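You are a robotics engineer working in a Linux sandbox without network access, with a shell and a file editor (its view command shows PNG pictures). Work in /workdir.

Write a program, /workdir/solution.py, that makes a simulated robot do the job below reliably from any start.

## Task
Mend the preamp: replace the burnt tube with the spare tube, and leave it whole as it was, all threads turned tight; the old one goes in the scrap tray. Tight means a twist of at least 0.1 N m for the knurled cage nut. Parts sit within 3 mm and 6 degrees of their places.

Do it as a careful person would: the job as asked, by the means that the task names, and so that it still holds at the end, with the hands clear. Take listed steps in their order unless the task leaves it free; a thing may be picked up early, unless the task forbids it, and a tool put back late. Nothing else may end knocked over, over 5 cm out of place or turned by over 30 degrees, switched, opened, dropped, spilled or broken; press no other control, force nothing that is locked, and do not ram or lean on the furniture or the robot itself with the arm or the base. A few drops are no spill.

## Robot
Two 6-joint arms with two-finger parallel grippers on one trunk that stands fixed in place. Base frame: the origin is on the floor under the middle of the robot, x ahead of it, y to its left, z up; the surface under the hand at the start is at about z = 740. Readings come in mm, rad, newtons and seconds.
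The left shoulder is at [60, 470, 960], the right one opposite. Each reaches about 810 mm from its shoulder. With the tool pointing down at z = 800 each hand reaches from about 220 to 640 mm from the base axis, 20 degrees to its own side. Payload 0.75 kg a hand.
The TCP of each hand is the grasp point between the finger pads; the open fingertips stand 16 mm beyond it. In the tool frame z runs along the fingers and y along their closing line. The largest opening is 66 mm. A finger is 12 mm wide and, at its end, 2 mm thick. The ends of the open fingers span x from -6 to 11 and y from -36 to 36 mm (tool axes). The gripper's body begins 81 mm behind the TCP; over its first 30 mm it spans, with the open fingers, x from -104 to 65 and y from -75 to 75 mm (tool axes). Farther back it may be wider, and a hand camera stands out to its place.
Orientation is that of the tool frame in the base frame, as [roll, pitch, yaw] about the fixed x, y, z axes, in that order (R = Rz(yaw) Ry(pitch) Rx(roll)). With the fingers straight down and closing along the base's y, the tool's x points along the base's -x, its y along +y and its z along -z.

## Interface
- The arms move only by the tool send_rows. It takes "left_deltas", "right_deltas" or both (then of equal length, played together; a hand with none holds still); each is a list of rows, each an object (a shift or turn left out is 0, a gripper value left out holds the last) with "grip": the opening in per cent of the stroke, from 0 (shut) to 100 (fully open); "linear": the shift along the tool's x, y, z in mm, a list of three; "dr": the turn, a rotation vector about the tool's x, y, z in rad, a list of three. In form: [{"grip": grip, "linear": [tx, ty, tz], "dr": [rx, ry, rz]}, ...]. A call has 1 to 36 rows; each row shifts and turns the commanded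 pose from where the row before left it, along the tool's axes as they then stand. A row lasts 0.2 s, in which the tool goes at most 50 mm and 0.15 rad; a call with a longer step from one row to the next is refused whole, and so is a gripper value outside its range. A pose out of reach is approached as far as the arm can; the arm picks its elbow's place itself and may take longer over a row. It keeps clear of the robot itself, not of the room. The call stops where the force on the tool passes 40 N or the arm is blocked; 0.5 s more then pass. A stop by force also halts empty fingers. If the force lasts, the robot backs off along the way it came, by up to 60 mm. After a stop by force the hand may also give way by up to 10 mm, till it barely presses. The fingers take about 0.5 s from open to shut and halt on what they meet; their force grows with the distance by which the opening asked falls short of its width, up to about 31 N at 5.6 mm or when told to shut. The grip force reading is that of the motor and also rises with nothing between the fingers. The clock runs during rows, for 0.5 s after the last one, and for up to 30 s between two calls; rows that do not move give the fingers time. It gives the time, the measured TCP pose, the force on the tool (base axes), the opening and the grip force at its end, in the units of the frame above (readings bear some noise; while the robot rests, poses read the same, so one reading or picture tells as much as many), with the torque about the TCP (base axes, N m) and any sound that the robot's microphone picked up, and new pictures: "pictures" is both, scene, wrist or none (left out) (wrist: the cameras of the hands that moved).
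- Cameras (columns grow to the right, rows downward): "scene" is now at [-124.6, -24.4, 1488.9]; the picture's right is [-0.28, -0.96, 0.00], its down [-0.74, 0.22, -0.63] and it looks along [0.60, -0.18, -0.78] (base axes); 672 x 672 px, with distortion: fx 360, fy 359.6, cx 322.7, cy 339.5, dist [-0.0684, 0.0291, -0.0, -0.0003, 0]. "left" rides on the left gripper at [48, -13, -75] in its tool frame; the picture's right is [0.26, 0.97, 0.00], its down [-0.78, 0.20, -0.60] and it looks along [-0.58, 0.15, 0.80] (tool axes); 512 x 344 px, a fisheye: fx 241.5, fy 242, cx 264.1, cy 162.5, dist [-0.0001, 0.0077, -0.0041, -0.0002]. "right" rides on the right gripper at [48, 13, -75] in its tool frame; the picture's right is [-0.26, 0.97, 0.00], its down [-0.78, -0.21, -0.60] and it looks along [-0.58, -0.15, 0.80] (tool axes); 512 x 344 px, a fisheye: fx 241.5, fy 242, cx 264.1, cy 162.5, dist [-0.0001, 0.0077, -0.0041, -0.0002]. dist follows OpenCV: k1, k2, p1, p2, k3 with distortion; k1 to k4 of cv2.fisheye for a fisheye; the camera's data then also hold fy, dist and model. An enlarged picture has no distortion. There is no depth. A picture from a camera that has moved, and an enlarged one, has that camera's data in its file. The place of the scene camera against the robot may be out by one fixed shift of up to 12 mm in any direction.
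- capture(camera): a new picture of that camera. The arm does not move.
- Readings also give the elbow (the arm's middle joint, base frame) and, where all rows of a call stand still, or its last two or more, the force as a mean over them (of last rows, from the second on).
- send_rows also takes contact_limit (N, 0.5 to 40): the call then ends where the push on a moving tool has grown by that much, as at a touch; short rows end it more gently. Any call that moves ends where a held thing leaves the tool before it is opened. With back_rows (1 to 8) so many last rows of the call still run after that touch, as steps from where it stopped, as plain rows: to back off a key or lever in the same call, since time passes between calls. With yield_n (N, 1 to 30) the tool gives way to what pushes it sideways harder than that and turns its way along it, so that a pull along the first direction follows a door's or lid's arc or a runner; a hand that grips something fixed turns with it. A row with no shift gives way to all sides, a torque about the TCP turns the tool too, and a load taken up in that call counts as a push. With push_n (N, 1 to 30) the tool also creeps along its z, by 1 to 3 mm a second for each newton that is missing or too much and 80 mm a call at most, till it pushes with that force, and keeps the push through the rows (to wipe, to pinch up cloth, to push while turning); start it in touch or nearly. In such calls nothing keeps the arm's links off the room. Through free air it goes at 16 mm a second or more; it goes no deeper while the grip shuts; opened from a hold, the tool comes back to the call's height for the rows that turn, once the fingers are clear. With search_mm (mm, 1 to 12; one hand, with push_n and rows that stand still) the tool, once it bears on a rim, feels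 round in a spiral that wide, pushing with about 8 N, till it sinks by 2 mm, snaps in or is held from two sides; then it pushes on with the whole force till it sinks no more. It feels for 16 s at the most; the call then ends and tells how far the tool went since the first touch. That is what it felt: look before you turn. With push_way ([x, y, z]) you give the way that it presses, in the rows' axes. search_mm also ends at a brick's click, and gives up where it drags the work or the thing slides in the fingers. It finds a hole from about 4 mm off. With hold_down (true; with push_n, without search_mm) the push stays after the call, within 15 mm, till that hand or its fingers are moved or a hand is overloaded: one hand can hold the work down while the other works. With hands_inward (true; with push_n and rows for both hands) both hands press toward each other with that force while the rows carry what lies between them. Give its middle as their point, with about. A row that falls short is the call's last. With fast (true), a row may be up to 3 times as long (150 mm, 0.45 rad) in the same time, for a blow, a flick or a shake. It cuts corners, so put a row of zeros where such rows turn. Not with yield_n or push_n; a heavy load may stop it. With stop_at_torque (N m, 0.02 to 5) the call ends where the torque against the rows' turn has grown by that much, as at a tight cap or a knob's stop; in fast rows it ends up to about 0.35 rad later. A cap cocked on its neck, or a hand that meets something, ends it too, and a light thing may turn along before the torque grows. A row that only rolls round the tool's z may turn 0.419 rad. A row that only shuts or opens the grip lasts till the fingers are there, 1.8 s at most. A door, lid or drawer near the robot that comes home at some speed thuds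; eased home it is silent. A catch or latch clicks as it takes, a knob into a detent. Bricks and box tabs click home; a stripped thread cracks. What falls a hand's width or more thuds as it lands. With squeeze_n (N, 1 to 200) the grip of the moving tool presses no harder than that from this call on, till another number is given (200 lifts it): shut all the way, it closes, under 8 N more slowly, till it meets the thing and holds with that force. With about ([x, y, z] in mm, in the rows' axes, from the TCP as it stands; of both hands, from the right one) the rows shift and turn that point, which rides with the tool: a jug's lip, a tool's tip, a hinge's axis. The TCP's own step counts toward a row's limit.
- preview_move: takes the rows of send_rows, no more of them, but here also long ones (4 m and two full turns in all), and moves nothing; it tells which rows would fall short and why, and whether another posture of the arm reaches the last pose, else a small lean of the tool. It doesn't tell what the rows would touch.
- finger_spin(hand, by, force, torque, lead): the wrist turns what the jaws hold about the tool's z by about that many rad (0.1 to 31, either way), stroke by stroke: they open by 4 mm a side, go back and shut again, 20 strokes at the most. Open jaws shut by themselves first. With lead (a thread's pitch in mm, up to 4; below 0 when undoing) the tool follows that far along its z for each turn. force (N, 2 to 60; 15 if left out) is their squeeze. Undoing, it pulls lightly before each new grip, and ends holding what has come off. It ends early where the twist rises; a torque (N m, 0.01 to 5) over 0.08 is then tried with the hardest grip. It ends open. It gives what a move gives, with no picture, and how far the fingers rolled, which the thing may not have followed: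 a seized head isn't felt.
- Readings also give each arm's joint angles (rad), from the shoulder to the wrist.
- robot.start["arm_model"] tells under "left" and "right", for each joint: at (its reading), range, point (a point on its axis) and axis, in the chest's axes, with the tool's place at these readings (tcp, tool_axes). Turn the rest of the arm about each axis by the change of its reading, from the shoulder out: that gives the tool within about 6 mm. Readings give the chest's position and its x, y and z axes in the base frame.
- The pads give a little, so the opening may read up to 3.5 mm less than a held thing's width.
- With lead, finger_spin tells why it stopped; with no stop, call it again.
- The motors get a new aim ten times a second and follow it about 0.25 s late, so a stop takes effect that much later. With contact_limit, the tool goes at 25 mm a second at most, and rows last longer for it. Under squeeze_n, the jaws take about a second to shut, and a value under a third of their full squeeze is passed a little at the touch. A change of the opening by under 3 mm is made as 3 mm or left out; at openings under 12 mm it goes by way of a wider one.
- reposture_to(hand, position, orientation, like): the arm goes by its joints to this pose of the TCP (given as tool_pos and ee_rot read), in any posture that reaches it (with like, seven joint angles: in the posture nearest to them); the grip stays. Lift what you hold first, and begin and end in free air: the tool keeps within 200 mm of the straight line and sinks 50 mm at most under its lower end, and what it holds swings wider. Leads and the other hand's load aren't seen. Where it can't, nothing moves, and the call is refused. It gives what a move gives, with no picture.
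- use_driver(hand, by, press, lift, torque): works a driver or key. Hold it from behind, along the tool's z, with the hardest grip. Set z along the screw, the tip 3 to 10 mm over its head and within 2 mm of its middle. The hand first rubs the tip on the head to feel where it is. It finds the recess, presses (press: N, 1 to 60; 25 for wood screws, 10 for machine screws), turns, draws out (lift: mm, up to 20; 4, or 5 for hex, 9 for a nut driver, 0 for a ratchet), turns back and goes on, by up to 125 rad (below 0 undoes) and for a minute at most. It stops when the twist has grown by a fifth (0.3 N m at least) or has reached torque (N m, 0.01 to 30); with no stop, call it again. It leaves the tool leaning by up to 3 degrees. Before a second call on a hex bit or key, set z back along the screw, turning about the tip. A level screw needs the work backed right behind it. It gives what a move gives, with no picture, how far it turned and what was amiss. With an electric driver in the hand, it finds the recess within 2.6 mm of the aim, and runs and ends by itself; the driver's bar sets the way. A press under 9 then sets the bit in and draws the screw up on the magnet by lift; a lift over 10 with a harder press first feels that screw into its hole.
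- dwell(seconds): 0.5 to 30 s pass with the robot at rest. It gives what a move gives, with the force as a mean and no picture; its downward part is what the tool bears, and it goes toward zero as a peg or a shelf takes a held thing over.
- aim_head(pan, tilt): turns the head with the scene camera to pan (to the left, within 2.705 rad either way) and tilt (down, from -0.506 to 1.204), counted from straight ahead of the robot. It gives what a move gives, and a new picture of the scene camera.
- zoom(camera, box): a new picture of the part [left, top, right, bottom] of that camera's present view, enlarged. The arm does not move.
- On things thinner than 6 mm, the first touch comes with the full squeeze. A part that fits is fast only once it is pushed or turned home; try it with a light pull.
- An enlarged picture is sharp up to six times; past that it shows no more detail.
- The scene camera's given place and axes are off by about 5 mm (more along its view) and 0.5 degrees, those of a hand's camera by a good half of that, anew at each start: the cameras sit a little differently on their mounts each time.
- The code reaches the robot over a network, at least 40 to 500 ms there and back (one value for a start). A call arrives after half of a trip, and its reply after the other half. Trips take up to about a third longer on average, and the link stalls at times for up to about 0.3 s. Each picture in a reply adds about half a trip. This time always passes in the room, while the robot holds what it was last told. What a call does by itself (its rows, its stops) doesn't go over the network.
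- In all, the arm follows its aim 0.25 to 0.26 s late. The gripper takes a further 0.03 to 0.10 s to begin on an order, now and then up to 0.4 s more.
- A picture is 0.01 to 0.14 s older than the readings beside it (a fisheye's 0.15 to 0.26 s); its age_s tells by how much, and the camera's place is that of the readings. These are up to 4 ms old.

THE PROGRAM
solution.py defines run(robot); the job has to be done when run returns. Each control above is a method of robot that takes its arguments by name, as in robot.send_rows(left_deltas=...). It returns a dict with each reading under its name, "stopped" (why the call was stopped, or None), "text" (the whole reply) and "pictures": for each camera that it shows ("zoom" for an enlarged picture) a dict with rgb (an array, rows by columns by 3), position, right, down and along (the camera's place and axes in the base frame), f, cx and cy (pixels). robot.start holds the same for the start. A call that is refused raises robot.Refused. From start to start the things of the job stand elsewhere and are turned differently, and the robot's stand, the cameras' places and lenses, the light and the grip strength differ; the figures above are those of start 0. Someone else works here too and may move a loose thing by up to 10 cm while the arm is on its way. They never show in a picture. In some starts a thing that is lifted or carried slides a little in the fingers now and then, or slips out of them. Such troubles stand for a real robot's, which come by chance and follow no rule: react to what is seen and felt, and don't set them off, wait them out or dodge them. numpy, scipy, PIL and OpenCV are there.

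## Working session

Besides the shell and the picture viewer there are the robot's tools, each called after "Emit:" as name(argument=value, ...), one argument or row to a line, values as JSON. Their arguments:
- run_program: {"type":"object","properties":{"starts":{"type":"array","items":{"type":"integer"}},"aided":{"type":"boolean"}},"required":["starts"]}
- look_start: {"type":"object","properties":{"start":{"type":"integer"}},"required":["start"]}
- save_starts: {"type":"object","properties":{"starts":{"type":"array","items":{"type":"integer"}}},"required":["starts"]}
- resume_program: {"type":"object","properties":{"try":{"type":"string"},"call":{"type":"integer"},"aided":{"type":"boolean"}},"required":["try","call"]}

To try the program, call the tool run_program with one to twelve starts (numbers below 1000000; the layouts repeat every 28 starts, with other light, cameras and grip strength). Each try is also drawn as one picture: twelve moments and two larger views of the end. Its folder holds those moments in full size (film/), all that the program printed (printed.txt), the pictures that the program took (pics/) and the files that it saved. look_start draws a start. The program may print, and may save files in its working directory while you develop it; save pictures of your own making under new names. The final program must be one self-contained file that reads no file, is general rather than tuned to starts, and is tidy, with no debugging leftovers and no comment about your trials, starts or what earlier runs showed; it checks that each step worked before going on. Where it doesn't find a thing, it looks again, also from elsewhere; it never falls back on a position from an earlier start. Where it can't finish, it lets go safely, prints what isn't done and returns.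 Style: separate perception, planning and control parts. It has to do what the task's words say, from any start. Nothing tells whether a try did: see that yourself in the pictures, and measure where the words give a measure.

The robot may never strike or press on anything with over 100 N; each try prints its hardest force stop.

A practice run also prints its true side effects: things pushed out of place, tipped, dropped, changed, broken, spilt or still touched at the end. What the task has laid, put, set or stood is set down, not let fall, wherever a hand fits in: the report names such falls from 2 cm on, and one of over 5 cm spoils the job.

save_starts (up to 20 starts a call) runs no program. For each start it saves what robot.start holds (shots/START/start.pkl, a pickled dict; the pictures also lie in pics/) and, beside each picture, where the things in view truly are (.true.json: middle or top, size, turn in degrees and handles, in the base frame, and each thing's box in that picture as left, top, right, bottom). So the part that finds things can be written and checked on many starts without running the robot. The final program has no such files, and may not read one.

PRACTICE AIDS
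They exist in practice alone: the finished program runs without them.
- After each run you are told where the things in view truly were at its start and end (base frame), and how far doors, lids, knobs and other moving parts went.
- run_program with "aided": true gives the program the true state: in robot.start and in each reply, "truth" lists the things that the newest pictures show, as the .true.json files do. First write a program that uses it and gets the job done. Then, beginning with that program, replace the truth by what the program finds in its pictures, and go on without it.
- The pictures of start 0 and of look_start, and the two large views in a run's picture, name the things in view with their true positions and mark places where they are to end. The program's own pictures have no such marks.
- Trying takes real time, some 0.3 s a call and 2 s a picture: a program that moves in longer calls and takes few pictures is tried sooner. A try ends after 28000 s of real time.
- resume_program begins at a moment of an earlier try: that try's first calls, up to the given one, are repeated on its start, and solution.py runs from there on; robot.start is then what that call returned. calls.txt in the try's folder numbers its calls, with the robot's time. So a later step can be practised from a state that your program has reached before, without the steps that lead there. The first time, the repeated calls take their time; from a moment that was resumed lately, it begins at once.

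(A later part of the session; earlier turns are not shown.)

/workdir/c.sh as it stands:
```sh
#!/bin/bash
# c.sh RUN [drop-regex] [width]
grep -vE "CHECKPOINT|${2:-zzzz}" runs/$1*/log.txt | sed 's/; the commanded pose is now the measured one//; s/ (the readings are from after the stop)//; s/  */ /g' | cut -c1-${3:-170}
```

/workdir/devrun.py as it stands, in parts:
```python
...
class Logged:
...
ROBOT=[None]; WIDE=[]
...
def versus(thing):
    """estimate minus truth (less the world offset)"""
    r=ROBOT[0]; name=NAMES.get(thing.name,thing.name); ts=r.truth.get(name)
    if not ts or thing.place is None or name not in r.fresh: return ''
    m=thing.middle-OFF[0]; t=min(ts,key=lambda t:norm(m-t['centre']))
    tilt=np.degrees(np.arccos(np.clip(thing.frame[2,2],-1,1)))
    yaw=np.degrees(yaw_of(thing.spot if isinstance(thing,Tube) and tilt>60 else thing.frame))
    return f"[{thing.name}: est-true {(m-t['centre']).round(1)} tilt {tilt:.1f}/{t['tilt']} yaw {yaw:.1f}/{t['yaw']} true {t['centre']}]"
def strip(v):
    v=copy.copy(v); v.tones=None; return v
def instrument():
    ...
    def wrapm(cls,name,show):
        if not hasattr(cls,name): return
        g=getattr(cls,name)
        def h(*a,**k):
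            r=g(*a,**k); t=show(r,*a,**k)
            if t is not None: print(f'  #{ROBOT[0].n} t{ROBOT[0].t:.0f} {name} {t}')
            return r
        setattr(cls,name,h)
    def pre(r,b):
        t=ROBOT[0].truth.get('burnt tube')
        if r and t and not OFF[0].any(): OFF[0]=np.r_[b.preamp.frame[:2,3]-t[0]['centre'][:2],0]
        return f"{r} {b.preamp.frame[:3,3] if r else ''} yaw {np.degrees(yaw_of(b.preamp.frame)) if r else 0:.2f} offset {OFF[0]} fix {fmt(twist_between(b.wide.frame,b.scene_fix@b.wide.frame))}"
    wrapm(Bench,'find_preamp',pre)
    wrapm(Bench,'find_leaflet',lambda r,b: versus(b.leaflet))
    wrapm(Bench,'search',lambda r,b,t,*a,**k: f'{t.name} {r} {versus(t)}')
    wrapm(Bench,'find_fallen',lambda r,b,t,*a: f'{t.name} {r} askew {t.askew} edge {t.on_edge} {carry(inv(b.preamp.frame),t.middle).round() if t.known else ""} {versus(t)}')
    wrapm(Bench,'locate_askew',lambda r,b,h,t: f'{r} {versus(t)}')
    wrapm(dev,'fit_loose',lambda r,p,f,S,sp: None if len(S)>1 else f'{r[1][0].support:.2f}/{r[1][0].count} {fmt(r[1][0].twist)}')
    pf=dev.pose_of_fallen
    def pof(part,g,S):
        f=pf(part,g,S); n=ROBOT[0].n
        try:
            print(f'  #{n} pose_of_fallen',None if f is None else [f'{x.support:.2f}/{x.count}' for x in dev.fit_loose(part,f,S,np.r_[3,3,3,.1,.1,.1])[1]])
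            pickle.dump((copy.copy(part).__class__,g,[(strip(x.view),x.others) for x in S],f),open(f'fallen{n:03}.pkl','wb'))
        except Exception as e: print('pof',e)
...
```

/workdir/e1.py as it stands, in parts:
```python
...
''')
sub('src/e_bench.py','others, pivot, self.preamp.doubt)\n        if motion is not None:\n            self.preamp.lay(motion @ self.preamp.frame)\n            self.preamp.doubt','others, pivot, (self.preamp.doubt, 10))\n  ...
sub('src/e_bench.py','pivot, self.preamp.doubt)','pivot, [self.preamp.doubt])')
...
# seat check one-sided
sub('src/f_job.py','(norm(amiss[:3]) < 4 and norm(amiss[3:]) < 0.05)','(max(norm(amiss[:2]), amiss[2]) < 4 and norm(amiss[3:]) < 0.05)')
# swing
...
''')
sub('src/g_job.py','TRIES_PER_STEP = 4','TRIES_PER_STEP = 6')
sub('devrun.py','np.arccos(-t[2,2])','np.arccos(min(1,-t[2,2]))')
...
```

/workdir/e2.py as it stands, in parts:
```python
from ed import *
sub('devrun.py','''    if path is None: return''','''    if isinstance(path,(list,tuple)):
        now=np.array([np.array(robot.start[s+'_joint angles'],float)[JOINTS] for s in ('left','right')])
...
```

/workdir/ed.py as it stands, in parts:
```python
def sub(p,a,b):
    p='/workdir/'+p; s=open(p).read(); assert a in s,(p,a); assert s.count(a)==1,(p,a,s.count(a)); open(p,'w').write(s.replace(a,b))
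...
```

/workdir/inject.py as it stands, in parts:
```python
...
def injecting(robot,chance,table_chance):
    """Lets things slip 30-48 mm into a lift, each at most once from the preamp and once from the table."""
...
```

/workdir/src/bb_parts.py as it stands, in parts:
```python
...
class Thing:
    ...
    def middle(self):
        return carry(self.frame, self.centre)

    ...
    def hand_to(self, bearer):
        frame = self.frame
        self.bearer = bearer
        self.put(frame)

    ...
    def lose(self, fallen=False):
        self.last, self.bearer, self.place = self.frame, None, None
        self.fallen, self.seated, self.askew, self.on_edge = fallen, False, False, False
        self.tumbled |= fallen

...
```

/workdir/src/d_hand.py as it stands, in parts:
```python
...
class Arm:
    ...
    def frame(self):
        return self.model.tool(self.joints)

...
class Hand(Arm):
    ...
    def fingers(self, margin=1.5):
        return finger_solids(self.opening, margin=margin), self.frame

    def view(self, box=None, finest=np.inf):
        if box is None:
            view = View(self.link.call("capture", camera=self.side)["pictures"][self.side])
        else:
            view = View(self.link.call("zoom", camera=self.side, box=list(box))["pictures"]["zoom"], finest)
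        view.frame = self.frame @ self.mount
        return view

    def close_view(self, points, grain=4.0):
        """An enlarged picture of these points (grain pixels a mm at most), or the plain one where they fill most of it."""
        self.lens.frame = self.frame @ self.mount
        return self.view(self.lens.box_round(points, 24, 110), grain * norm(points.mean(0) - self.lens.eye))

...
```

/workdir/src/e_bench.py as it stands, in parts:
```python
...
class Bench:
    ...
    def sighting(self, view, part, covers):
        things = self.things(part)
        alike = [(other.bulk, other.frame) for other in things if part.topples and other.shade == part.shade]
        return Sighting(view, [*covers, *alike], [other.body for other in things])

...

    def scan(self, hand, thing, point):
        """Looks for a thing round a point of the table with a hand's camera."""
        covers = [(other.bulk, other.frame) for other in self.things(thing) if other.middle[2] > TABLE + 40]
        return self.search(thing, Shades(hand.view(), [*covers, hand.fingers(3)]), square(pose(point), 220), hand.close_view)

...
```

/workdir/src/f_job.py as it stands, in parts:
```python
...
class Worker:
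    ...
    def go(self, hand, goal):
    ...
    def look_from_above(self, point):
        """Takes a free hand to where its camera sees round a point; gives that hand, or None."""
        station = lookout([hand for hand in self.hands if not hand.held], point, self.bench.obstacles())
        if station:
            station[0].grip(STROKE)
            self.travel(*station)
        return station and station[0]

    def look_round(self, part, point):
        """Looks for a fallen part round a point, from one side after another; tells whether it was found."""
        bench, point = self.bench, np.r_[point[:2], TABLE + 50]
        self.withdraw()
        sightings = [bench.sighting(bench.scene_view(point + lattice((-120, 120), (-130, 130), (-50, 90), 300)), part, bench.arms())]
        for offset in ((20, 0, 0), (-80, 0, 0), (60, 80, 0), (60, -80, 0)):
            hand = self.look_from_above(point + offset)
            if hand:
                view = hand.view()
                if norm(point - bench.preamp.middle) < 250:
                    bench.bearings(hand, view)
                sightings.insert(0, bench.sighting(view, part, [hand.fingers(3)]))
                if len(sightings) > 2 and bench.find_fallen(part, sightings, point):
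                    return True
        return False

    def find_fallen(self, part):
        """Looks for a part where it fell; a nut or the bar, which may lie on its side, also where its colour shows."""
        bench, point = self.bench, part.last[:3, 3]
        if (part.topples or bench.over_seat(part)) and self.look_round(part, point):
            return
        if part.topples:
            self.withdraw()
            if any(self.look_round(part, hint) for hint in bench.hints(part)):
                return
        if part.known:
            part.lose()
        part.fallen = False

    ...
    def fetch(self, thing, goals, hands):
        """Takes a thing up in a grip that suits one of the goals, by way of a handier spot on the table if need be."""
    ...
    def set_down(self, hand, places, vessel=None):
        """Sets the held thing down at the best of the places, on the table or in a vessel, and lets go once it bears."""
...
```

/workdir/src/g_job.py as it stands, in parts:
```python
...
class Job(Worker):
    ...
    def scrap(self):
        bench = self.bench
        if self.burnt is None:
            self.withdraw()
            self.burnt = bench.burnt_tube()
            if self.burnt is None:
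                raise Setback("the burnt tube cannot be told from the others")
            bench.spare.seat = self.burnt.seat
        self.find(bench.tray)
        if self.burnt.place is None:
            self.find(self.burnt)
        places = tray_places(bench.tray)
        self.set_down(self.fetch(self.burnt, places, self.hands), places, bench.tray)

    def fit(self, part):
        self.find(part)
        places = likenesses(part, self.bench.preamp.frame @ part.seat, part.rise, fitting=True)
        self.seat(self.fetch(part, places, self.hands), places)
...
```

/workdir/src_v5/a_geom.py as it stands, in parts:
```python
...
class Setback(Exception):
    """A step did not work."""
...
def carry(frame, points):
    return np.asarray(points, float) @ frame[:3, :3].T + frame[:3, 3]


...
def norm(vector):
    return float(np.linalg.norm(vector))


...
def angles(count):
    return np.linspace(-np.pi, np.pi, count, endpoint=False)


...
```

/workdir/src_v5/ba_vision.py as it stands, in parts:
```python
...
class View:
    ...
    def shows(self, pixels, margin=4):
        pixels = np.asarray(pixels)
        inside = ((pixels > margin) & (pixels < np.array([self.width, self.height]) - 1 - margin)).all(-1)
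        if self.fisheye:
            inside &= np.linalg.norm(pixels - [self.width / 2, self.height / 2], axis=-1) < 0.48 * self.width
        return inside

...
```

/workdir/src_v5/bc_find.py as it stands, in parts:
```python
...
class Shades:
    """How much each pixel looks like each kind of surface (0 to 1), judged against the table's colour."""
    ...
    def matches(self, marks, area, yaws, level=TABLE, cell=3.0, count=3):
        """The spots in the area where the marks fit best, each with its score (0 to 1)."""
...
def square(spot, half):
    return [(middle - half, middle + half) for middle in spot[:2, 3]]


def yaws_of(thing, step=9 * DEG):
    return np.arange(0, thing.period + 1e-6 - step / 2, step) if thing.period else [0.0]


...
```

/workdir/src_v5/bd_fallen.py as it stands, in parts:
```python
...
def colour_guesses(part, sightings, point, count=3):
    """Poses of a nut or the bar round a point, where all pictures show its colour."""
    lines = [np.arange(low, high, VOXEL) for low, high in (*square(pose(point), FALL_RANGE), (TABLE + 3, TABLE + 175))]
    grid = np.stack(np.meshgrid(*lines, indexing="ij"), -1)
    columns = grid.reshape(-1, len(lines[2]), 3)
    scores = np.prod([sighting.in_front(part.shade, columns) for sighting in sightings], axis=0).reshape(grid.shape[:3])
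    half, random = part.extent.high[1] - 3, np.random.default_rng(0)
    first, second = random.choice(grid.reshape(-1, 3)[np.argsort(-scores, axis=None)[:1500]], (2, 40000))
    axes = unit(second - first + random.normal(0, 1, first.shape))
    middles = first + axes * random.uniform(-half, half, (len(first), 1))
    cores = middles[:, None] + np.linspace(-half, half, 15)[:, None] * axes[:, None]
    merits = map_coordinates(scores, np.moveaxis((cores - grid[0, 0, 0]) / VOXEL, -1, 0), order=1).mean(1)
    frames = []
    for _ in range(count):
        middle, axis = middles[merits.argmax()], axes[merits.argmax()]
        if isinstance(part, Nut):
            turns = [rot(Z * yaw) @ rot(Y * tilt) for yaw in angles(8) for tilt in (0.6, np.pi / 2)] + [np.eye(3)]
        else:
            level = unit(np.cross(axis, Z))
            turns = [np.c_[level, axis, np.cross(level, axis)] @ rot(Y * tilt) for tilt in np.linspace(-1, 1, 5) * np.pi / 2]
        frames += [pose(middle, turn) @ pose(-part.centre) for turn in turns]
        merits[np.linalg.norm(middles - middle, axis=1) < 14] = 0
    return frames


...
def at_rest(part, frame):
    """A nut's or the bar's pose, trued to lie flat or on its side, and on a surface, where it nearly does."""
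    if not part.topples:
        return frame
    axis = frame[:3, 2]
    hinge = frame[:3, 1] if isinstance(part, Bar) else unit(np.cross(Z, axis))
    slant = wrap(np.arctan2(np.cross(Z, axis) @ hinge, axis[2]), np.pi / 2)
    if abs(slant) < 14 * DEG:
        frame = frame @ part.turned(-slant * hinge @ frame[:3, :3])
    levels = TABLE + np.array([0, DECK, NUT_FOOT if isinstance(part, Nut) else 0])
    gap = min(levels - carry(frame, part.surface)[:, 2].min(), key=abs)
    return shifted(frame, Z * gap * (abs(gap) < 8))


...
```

```bash
cd /workdir && cat src/bc_find.py | sed -n 1,110p; cat t32.py
```

```text
# ======================================================================
# Perception: finding things by their colours
# ======================================================================

BENCH = (120.0, 860.0), (-480.0, 820.0)


def level_grid(area, level, cell):
    xs, ys = (np.arange(low, high + cell, cell) for low, high in area)
    return np.stack(np.meshgrid(xs, ys, [level], indexing="ij"), -1)[:, :, 0]


class Shades:
    """How much each pixel looks like each kind of surface (0 to 1), judged against the table's colour."""

    def __init__(self, view, covers=(), table=None):
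        self.view = view
        self.pixels = np.stack(np.meshgrid(np.arange(0, view.width, 4), np.arange(0, view.height, 4)), -1) + 1.5
        self.rays = view.rays(self.pixels.reshape(-1, 2))
        ground = view.on_level(self.pixels, TABLE)
        bench = self.cover(covers) & (self.rays[:, 2].reshape(ground.shape[:2]) < -0.2)
        for axis, (low, high) in enumerate(BENCH):
            bench &= (ground[..., axis] > low) & (ground[..., axis] < high)
        colours = 255 * view.tones ** 2 + 2
        self.table = self._table_colour(view.sample(self.pixels, colours)[bench]) if table is None else table
        red, light, blue = (colours / self.table).transpose(2, 0, 1)
        green, blue = light / red, blue / light
        cool = green * blue
        self.maps = {
            "dark": ramp(light, 0.55, 0.36) * ramp(cool, 0.85, 1.1),
            "dim": ramp(light, 0.72, 0.5),
            "red": ramp(green, 0.8, 0.66),
            "gold": ramp(blue / green, 0.88, 0.72) * ramp(green, 0.6, 0.7) * ramp(light, 0.15, 0.3),
            "teal": ramp(green, 1.1, 1.35),
            "pale": ramp(cool, 1.1, 1.3) * ramp(light, 0.4, 0.7),
            "paper": ramp(cool, 1.12, 1.3) * ramp(green, 1.0, 1.1),
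            "brown": ramp(green, 0.98, 0.9) * ramp(green, 0.7, 0.8) * ramp(light, 0.95, 0.8),
            "wood": (ramp(light, 0.3, 0.45) * ramp(green, 0.76, 0.84) * ramp(green, 1.28, 1.2)
                     * ramp(blue, 0.72, 0.82) * ramp(blue, 1.4, 1.28))}

    def cover(self, bodies):
        """Leaves out of account what these bodies hide."""
        seen = np.isinf(cast(self.view.eye, self.rays, bodies)[0]).reshape(self.pixels.shape[:2])
        seen &= self.view.shows(self.pixels, 1)
        self.seen = cv2.resize(seen.astype(np.float32), (self.view.width, self.view.height))
        return seen

    def share_seen(self, marks, spot):
        pixels = self.view.project(carry(spot, np.vstack([points for _, points in marks])))[None]
        return float((self.view.sample(pixels, self.seen) * self.view.shows(pixels, 1)).mean())

    @staticmethod
    def _table_colour(colours):
        red, green, blue = colours.T
        woody = colours[(green > 0.62 * red) & (green < 0.93 * red) & (blue > 0.35 * red) & (blue < 0.74 * red) & (red > 60)]
        if len(woody) < 30:
            woody = colours if len(colours) else (255 * WOOD[None] ** 2).astype(np.float32)
        return np.median(woody[woody[:, 0] >= np.median(woody[:, 0])], axis=0)

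    def at(self, shade, points, unseen=0.5):
        """The shade where the points show; a shade's name may begin with 'not'."""
        pixels = self.view.project(points)
        value = self.view.sample(pixels, self.maps[shade.removeprefix("not ")])
        seen = self.view.sample(pixels, self.seen) * self.view.shows(pixels, 1)
        return seen * (1 - value if shade.startswith("not ") else value) + (1 - seen) * unseen

    def score(self, marks, spot):
        """How well the marks fit at one spot (0 to 1)."""
        shares = [self.at(shade, carry(spot, points)[None], 0.6).mean() for shade, points in marks]
        return float(np.prod(shares)) ** (1 / len(marks))

    def matches(self, marks, area, yaws, level=TABLE, cell=3.0, count=3):
        """The spots in the area where the marks fit best, each with its score (0 to 1)."""
        pad = int(max(np.linalg.norm(points[:, :2], axis=1).max() for _, points in marks) / cell) + 2
        wide = [(low - pad * cell, high + pad * cell) for low, high in area]
        plans = [self.at(shade, level_grid(wide, level + points[0, 2], cell), 0.4).astype(np.float32)
                 for shade, points in marks]
        scores = np.ones((len(yaws), plans[0].shape[0] - 2 * pad, plans[0].shape[1] - 2 * pad), np.float32)
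        for score, yaw in zip(scores, yaws):
            for plan, (_, points) in zip(plans, marks):
                kernel = np.zeros((2 * pad + 1, 2 * pad + 1), np.float32)
                cells = np.round(points @ rot(Z * yaw).T / cell).astype(int) + pad
                np.add.at(kernel, (cells[:, 0], cells[:, 1]), 1 / len(points))
                score *= np.maximum(cv2.matchTemplate(plan, kernel, cv2.TM_CCORR), 0)
        found, near = [], int(30 / cell)
        for _ in range(count):
            turn, row, column = np.unravel_index(scores.argmax(), scores.shape)
            spot = flat((area[0][0] + row * cell, area[1][0] + column * cell, level), yaws[turn])
            found.append((float(scores.max()) ** (1 / len(marks)), spot))
            alike = np.abs(wrap(np.array(yaws) - yaws[turn])) < np.pi / 2
            scores[alike, max(row - near, 0):row + near, max(column - near, 0):column + near] = 0
        return found


def square(spot, half):
    return [(middle - half, middle + half) for middle in spot[:2, 3]]


def yaws_of(thing, step=9 * DEG):
    return np.arange(0, thing.period + 1e-6 - step / 2, step) if thing.period else [0.0]


def lay_by_picture(thing, spots, shades, others):
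    """Lays a thing near that one of the spots where the picture bears it out best; tells how well edges and marks do."""
    found = []
    for spot in spots:
        thing.lay(spot)
        start = search_level(shades.view, [thing.body], others, thing.middle, 15, 0.27 if thing.period else 0)
from t24 import *
import time
from multiprocessing import Pool
Nut.play=0.25; Bar.play=0.12; Cage.play=0.06; Tube.play=0.15
def one(a):
    s,tag=a; w,part,views,t=sample(s,tag); b=w.bench; P=b.preamp.frame
    loc=carry(inv(P),t['at'])
    if isinstance(part,Tube) and loc[2]<30: return None
    t0=time.time()
    things=b.things(part); same=[(o.bulk,o.frame) for o in things if o.shade==part.shade and isinstance(part,(Nut,Bar))]
    S=[Sighting(v,[*cov,*same],[o.body for o in things]) for k,v,cov in views[1:]]
    seat=P@part.seat
    g=colour_guesses(part,S,seat[:3,3]) if isinstance(part,(Nut,Bar)) else seat_guesses(part,seat)
    t1=time.time()
    f,fits=pose_of_fallen(part,g,S)
    c=carry(f,part.centre); tilt=np.degrees(np.arccos(min(1,abs(f[2,2]))))
    txt=f"{s}:{tag} true {loc.round()} tilt {t['tilt']} | err {(c-t['at']).round(1)} tilt {tilt:.0f} guess {(carry(g[0],part.centre)-t['at']).round()} "+' '.join(f'{x.support:.2f}/{x.count}' for x in fits)+f' {t1-t0:.0f}+{time.time()-t1:.0f}s'
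    mm=35 if isinstance(part,Nut) else 70 if isinstance(part,Tube) else 130
    ims=[]
    for x in S:
        v=copy.copy(x.view); v.rgb=overlay(v,[(part.solids,f)],x.others,1); ims.append(label(crop(v,t['at'],mm,160),f'{s}:{tag}'))
    return txt,ims+[ims[0]*0]*(5-len(ims))
if __name__=='__main__':
    A=[a.split(':') for a in sys.argv[1:]] or [(f.split('start')[1][:2],f.split('drop_')[1][:-4]) for f in sorted(glob.glob('runs/038_*/drop_*.pkl'),key=lambda f:f.split('drop_')[1][:3]+f)]
    R=[r for r in Pool(os.cpu_count()).map(one,A,1) if r]
    for t,_ in R: print(t)
    save(grid([i for _,ims in R for i in ims],10))
```

```bash
cd /workdir && python - <<'E'
from ed import *
sub('src/bd_fallen.py','''            turns = [rot(Z * yaw) @ rot(Y * tilt) for yaw in angles(8) for tilt in (0.6, np.pi / 2)] + [np.eye(3)]
''','''            tilts = (0.6, np.pi / 2) if middle[2] > TABLE + 25 else (np.pi / 2,)
            turns = [rot(Z * yaw) @ rot(Y * tilt) for yaw in angles(8) for tilt in tilts] + [np.eye(3)]
''')
sub('src/bd_fallen.py','''    if abs(slant) < 14 * DEG:
''','''    if abs(slant) < 14 * DEG or isinstance(part, Nut) and frame[2, 3] < TABLE + 25:
''')
sub('src/f_job.py','''                if len(sightings) > 2 and bench.find_fallen(part, sightings, point):
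                    return True
''','''                if len(sightings) > 2 and bench.find_fallen(part, sightings, point):
                    if isinstance(part, Nut):
                        sightings[0] = bench.sighting(hand.close_view(part.corners, 2.5), part, [hand.fingers(3)])
                        bench.find_fallen(part, sightings, point)
                    return True
''')
E
```

```text
(no output)
```

Emit:
resume_program(
  try="040_start58",
  call=163,
  aided=true,
)

```text
start 58: the program ran to its end; ended at 603 s after 187 calls; force stops 0; side effects: none; picture: runs/043_start58/film.png
truly, at the start (base frame, mm): clamp bar middle [457.0, 60.0, 868.0], turned -90.0 degrees; tube cage middle [457.0, 60.0, 841.0], turned -90.0 degrees; left tube middle [457.0, 107.0, 830.0], turned -90.0 degrees; spare tube middle [441.0, 367.0, 754.0], turned 161.0 degrees; right tube middle [457.0, 13.0, 830.0], turned -90.0 degrees; knurled cage nut middle [457.0, 148.0, 881.0], turned -90.0 degrees; knurled cage nut middle [457.0, -28.0, 881.0], turned -90.0 degrees; burnt tube middle [457.0, 60.0, 830.0], turned -90.0 degrees; scrap tray top [490.0, -153.0, 744.0], turned -123.0 degrees; tube stand middle [424.0, 235.0, 749.0], turned -60.0 degrees; tube preamp middle [495.0, 60.0, 811.0], turned -90.0 degrees; scrap tray middle [490.0, -153.0, 753.0], turned -123.0 degrees
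truly, at the end (base frame, mm): clamp bar middle [457.0, 60.0, 868.0], turned -90.0 degrees; tube cage middle [457.0, 60.0, 841.0], turned -90.0 degrees; left tube middle [457.0, 107.0, 830.0], turned -90.0 degrees; spare tube middle [441.0, 367.0, 754.0], turned 161.0 degrees; right tube middle [457.0, 13.0, 830.0], turned -90.0 degrees; knurled cage nut middle [457.0, 148.0, 881.0], turned -90.0 degrees; knurled cage nut middle [457.0, -28.0, 881.0], turned -38.0 degrees; burnt tube middle [457.0, 60.0, 830.0], turned -90.0 degrees; scrap tray top [490.0, -153.0, 744.0], turned -123.0 degrees; tube preamp middle [495.0, 60.0, 811.0], turned -90.0 degrees; scrap tray middle [490.0, -153.0, 753.0], turned -123.0 degrees; preamp leaflet middle [736.0, 49.0, 873.0], turned -103.0 degrees; tube stand middle [424.0, 235.0, 749.0], turned -60.0 degrees; purple t-shirt middle [492.0, 734.0, 766.0], its own corners (two of the hem, then the upper outer ends) [[510.0, 726.0, 741.0], [476.0, 785.0, 741.0], [454.0, 821.0, 745.0], [558.0, 661.0, 741.0]], the middle of its top edge [492.0, 849.0, 741.0], 24% lying open

LEFT 10
```

```bash
cd /workdir && ./c.sh 043_start58 'glide|settle|fit#|wide|fit_loose| go ' 170 | head -110
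```

```text
===== fasten right nut
 #165 t285 plan_carry right nut l 30.6: [316. 160. 756.] lean 45 az -131 camdn e1.6 r-0.8 -> [324. 232. 758.] lean 34 az 60 camup e2.1 r0.8
 #165 t285 plan_carry right nut l 62.3: [320. 164. 756.] lean 0 az -180 camdn e1.8 r-0.0 -> [320. 224. 756.] lean 0 az -180 camdn e2.0 r-0.0
 #169 t305 locate True [right nut: est-true [-3.5 -8.1 0. ] tilt 0.0/180 yaw -120.0/57.0 true [317.0, 161.0, 746.0]]
 #172 t308 locate True [right nut: est-true [-3.7 -8.1 0. ] tilt 0.0/180 yaw -120.0/57.0 true [317.0, 161.0, 746.0]]
 #174 t312 clasp open 18.5 sq 32.0 [right nut: est-true [-4.7 -8.1 0. ] tilt 0.0/180 yaw -120.0/57.0 true [318.0, 161.0, 746.0]]
 #177 t316 measure_hold True open 18.5 [right nut: est-true [-2.5 -6.2 -0.4] tilt 1.3/180 yaw 48.6/56.0 true [316.0, 161.0, 789.0]]
 #180 t322 measure_hold True open 18.5 [right nut: est-true [-1.1 -2. 0.1] tilt 78.0/103 yaw 59.8/90.0 true [318.0, 218.0, 796.0]]
===== find_fallen right nut
 #195 pose_of_fallen ['0.71/51', '0.64/49', '0.76/49']
 #195 t344 find_fallen right nut True askew True edge False [-136. 159. 10.] [right nut: est-true [ 1.9 0.9 -0.3] tilt 90.0/90 yaw -113.9/151.0 true [321.0, 218.0, 750.0]
 #196 pose_of_fallen ['0.75/42', '0.47/38', '0.83/48']
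 #196 t344 find_fallen right nut True askew True edge False [-137. 158. 10.] [right nut: est-true [ 0.6 0.2 -0.3] tilt 90.0/90 yaw 151.0/151.0 true [321.0, 218.0, 750.0]]
 #197 t344 plan_carry right nut l 7.7: [323. 221. 759.] lean 45 az -119 camdn e1.7 r-0.7 -> [315. 157. 753.] lean 45 az -120 camup e1.5 r-0.7
 #202 t358 locate_askew True [right nut: est-true [-2. -5.9 -0.3] tilt 90.0/90 yaw -29.4/151.0 true [321.0, 218.0, 750.0]]
 #206 t361 locate_askew True [right nut: est-true [-2.6 -7.4 -0.3] tilt 90.0/90 yaw -29.2/151.0 true [321.0, 218.0, 750.0]]
 #208 t365 clasp open 18.9 sq 31.4 [right nut: est-true [-2.6 -7.4 -0.3] tilt 90.0/90 yaw -29.2/151.0 true [321.0, 218.0, 750.0]]
 #211 t369 measure_hold True open 18.9 [right nut: est-true [-2. -6. -0.] tilt 88.6/90 yaw 83.4/150.0 true [320.0, 218.0, 795.0]]
 #214 t377 measure_hold True open 18.9 [right nut: est-true [-1.4 -4.9 0.9] tilt 0.2/1 yaw -119.8/41.0 true [317.0, 163.0, 789.0]]
 #220 t385 plan_carry NONE
 #220 t385 plan_carry right nut l 7.2: [322. 159. 756.] lean 15 az -75 camup e1.6 r-0.1 -> [320. -38. 756.] lean 15 az 90 camup e1.2 r0.1
 #224 t391 locate True [right nut: est-true [-1.4 -3.3 0. ] tilt 0.0/0 yaw -119.8/41.0 true [319.0, 161.0, 746.0]]
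 #227 t394 locate True [right nut: est-true [-1.6 -3.5 0. ] tilt 0.0/0 yaw -119.8/41.0 true [319.0, 161.0, 746.0]]
 #231 t400 clasp open 18.5 sq 31.7 [right nut: est-true [-2.6 -3.5 0. ] tilt 0.0/0 yaw -119.8/40.0 true [320.0, 161.0, 746.0]]
 #234 t403 measure_hold True open 18.5 [right nut: est-true [-1.5 -2.1 -0.1] tilt 0.9/0 yaw -74.9/40.0 true [319.0, 159.0, 794.0]]
 #237 t412 measure_hold True open 18.5 [right nut: est-true [-2.2 -3.5 2.4] tilt 0.3/0 yaw 90.1/-155.0 true [317.0, -48.0, 786.0]]
 #241 t419 plan_carry right nut r 0.7: [321. -44. 756.] lean 0 az -180 camdn e1.5 r0.1 -> [320. -72. 756.] lean 0 az -180 camdn e1.6 r0.1
 #246 t433 locate True [right nut: est-true [-1.2 1.9 0. ] tilt 0.0/0 yaw 89.7/-157.0 true [319.0, -49.0, 746.0]]
 #249 t436 locate True [right nut: est-true [-1.4 1.9 0. ] tilt 0.0/0 yaw 89.7/-157.0 true [319.0, -49.0, 746.0]]
 #252 t441 clasp open 18.1 sq 32.1 [right nut: est-true [-1.4 1.9 0. ] tilt 0.0/0 yaw 89.7/-157.0 true [319.0, -49.0, 746.0]]
 #255 t444 measure_hold True open 18.1 [right nut: est-true [-1.1 1.9 0.5] tilt 2.3/0 yaw 56.2/-157.0 true [319.0, -48.0, 793.0]]
 #258 t453 measure_hold True open 18.1 [right nut: est-true [-1.1 -0.1 0.5] tilt 8.1/9 yaw -154.1/-7.0 true [457.0, -31.0, 916.0]]
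 #262 t457 measure_hold True open 18.1 [right nut: est-true [-0.8 -0.8 -1. ] tilt 6.6/7 yaw -154.3/-8.0 true [457.0, -28.0, 895.0]]
 #272 t469 press [-0. -0. -5.] -> 3.8 open 18.1 F [17.1 18.7 18.4]
 #273 t471 press [0. 0. 3.] -> 11.6 open 18.1 F [ 6.2 6.1 -4.2]
 #274 t472 roll -0.00 -> 2.80 open 18.1 T 0.00 pos [459.93 -19.95 904.23]
 #277 t474 measure_hold True open 18.1 [right nut: est-true [-0.8 -0.9 -0.7] tilt 5.8/2 yaw -154.3/-9.0 true [456.0, -29.0, 894.0]]
 #287 t486 press [-0. -0. -6.5] -> 1.7 open 18.1 F [14.4 15.9 20.8]
 #288 t493 roll -5.61 -> -2.79 open 18.1 T -0.00 pos [460.15 -19.68 891.15]
 #289 t495 press [0. 0. 3.] -> 0.3 open 18.1 F [ -8.7 -8.5 -20.5]
 #290 t496 press [0. 0. 4.5] -> 0.1 open 18.1 F [ 0.8 1.6 -17.9]
 #292 t501 roll 5.60 -> 2.79 open 29.2 T -0.00 pos [460.92 -20.01 894.44]
 #299 t509 clasp open 18.5 sq 31.8 [right nut: est-true [-0.5 -0.3 0.1] tilt 0.0/0 yaw -0.2/29.0 true [457.0, -28.0, 886.0]]
 #300 t513 roll -5.60 -> -2.79 open 18.1 T -0.08 pos [459.83 -20.23 892.86]
 #301 t517 roll 5.59 -> 2.79 open 29.2 T -0.02 pos [459.79 -20.65 893.13]
 #304 t520 clasp open 18.5 sq 31.7 [right nut: est-true [-0.6 -0.2 0.2] tilt 0.0/0 yaw -0.1/65.0 true [457.0, -28.0, 885.0]]
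 #305 t525 roll -5.59 -> -2.79 open 18.1 T -0.01 pos [459.98 -19.82 893.32]
 #306 t529 roll 5.59 -> 2.79 open 29.2 T -0.05 pos [459.69 -20.9 893.02]
 #309 t532 clasp open 18.5 sq 32.3 [right nut: est-true [-0.6 -0.3 0.3] tilt 0.0/0 yaw -0.2/101.0 true [457.0, -28.0, 884.0]]
 #310 t537 roll -5.59 -> -2.78 open 18.1 T -0.04 pos [460.1 -19.9 892.4]
 #311 t541 roll 5.58 -> 2.79 open 29.2 T -0.01 pos [459.78 -20.52 893.24]
 #314 t544 clasp open 18.5 sq 32.1 [right nut: est-true [-0.8 -0.5 0.4] tilt 0.0/0 yaw -0.1/137.0 true [457.0, -28.0, 883.0]]
 #315 t548 roll -5.60 -> -2.79 open 18.1 T 0.01 pos [459.96 -20.04 894.16]
 #316 t553 roll 5.59 -> 2.80 open 29.2 T 0.01 pos [459.57 -20.68 894.89]
 #320 t557 clasp open 18.5 sq 31.4 [right nut: est-true [-0.7 -0.4 -0.5] tilt 0.0/0 yaw -0.1/173.0 true [457.0, -28.0, 883.0]]
 #321 t564 roll -5.60 -> -2.78 open 18.1 T 0.03 pos [460.15 -20.07 892.74]
 #322 t568 roll 5.58 -> 2.79 open 29.2 T -0.04 pos [459.71 -20.42 894.76]
 #327 t573 clasp open 18.5 sq 32.0 [right nut: est-true [-0.6 -0.2 -0.3] tilt 0.0/0 yaw -0.2/-152.0 true [457.0, -28.0, 882.0]]
 #328 t575 roll -2.13 -> 0.68 open 18.5 T 0.04 pos [458.98 -20.4 892.21]
 #329 t577 wind 0.47 T 0.027 open 18.1 sq 31.7 pos [458.84 -20.54 892.26]
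 #330 t578 wind 0.28 T 0.019 open 18.1 sq 31.8 pos [458.93 -20.52 892.27]
 #331 t579 wind 0.08 T 0.036 open 18.1 sq 32.0 pos [458.82 -20.51 892.42]
 #332 t581 wind -0.12 T 0.042 open 18.1 sq 31.9 pos [458.83 -20.46 892.43]
 #333 t582 wind -0.32 T 0.101 open 18.1 sq 32.2 pos [458.9 -20.34 892.24]
 #334 t583 wind -0.52 T 0.092 open 18.1 sq 32.3 pos [458.72 -20.35 892.32]
 #335 t585 wind -0.72 T 0.123 open 18.5 sq 32.7 pos [458.82 -20.18 892.22]
 #336 t586 wind -0.92 T 0.109 open 18.5 sq 32.0 pos [458.72 -20.1 892.29]
 #337 t587 wind -1.11 T 0.155 open 18.5 sq 32.2 pos [458.92 -19.85 892.18]
 #338 t588 wind -1.32 T 0.211 open 18.9 sq 32.0 pos [458.84 -19.89 892.21]
 #339 t590 wind -1.51 T 0.305 open 18.9 sq 31.9 pos [458.54 -19.14 892.46]
 #340 t592 roll 1.20 -> -0.32 open 28.9 T 0.01 pos [456.09 -19.31 892.72]
 #345 t597 clasp open 18.9 sq 32.4 [right nut: est-true [-1.1 -0.5 0. ] tilt 0.0/0 yaw -0.3/-36.0 true [457.0, -28.0, 881.0]]
 #346 t598 wind -0.44 T 0.245 open 18.9 sq 31.4 pos [459.47 -19.97 893.36]
 #350 t603 measure_seat [ 0.4 -0. -0.9] [-0.2 0.1 -0. ] [right nut: est-true [-1. -0.6 0. ] tilt 0.0/0 yaw -0.4/-38.0 true [457.0, -28.0, 881.0]]
 truth knurled cage nut [457.0, 148.0, 881.0] -90.0 0 [875.0, 887.0] 
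 truth knurled cage nut [457.0, -28.0, 881.0] -38.0 0 [875.0, 887.0] 
```

```bash
cd /workdir
python - <<'E'
from ed import *
sub('src/e_bench.py','''    def scan(self''','''    def find_in_tray(self, hand, tube):
        """Tells whether the hand's camera shows a tube lying within the tray's walls."""
        shades, floor = Shades(hand.view(), [hand.fingers(3)]), TABLE + TRAY_FLOOR
        (score, spot), = shades.matches(tube.marks[:3], square(self.tray.spot, 75), yaws_of(tube), floor, count=1)
        if score < 0.75 or (np.abs((inv(self.tray.frame) @ spot)[:2, 3]) > (56, 38)).any():
            return False
        tube.lay(spot, floor)
        tube.hand_to(self.tray)
        return True

    def scan(self''')
sub('src/f_job.py','''    def find_fallen(self, part):
        """Looks for a part where it fell; a nut or the bar, which may lie on its side, also where its colour shows."""
        bench, point = self.bench, part.last[:3, 3]
''','''    def look_in_tray(self, tube):
        """Looks into the tray from one side and then another; tells whether the tube lies in it."""
        for offset in (0, -70):
            hand = self.look_from_above(self.bench.tray.middle + X * offset)
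            if hand and self.bench.find_in_tray(hand, tube):
                return True
        return False

    def find_fallen(self, part):
        """Looks for a part where it fell; a nut or the bar, which may lie on its side, also where its colour shows."""
        bench, point = self.bench, part.last[:3, 3]
        if part in bench.tubes and bench.tray.known and norm(point - bench.tray.middle) < 200 and self.look_in_tray(part):
            part.fallen = False
            return
''')
sub('src/g_job.py','''        self.set_down(self.fetch(self.burnt, places, self.hands), places, bench.tray)
''','''        self.set_down(self.fetch(self.burnt, places, self.hands), places, bench.tray)
        if not self.look_in_tray(self.burnt):
            self.burnt.lose(fallen=True)
            raise Setback("the burnt tube does not show in the tray")
''')
sub('devrun.py','''    wrapm(Bench,'locate_askew',''','''    wrapm(Bench,'find_in_tray',lambda r,b,h,t: f'{r} {carry(inv(b.tray.frame),t.middle).round() if t.known else ""} {versus(t)}')
    def sm(r,sh,marks,area,yaws,level=TABLE,**k):
        if level!=TABLE:
            pickle.dump((strip(sh.view),r),open(f'tray{ROBOT[0].n:03}.pkl','wb')); return f'{r[0][0]:.2f}'
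    wrapm(Shades,'matches',sm)
    wrapm(Bench,'locate_askew',''')
E
cat > solution.py <<'E'
import sys; sys.path.insert(0,'/workdir')
from inject import *
def run(robot): injecting(robot,0.3,0.15); go(robot)
E
python -c "import inject"
```

```text
(no output)
```

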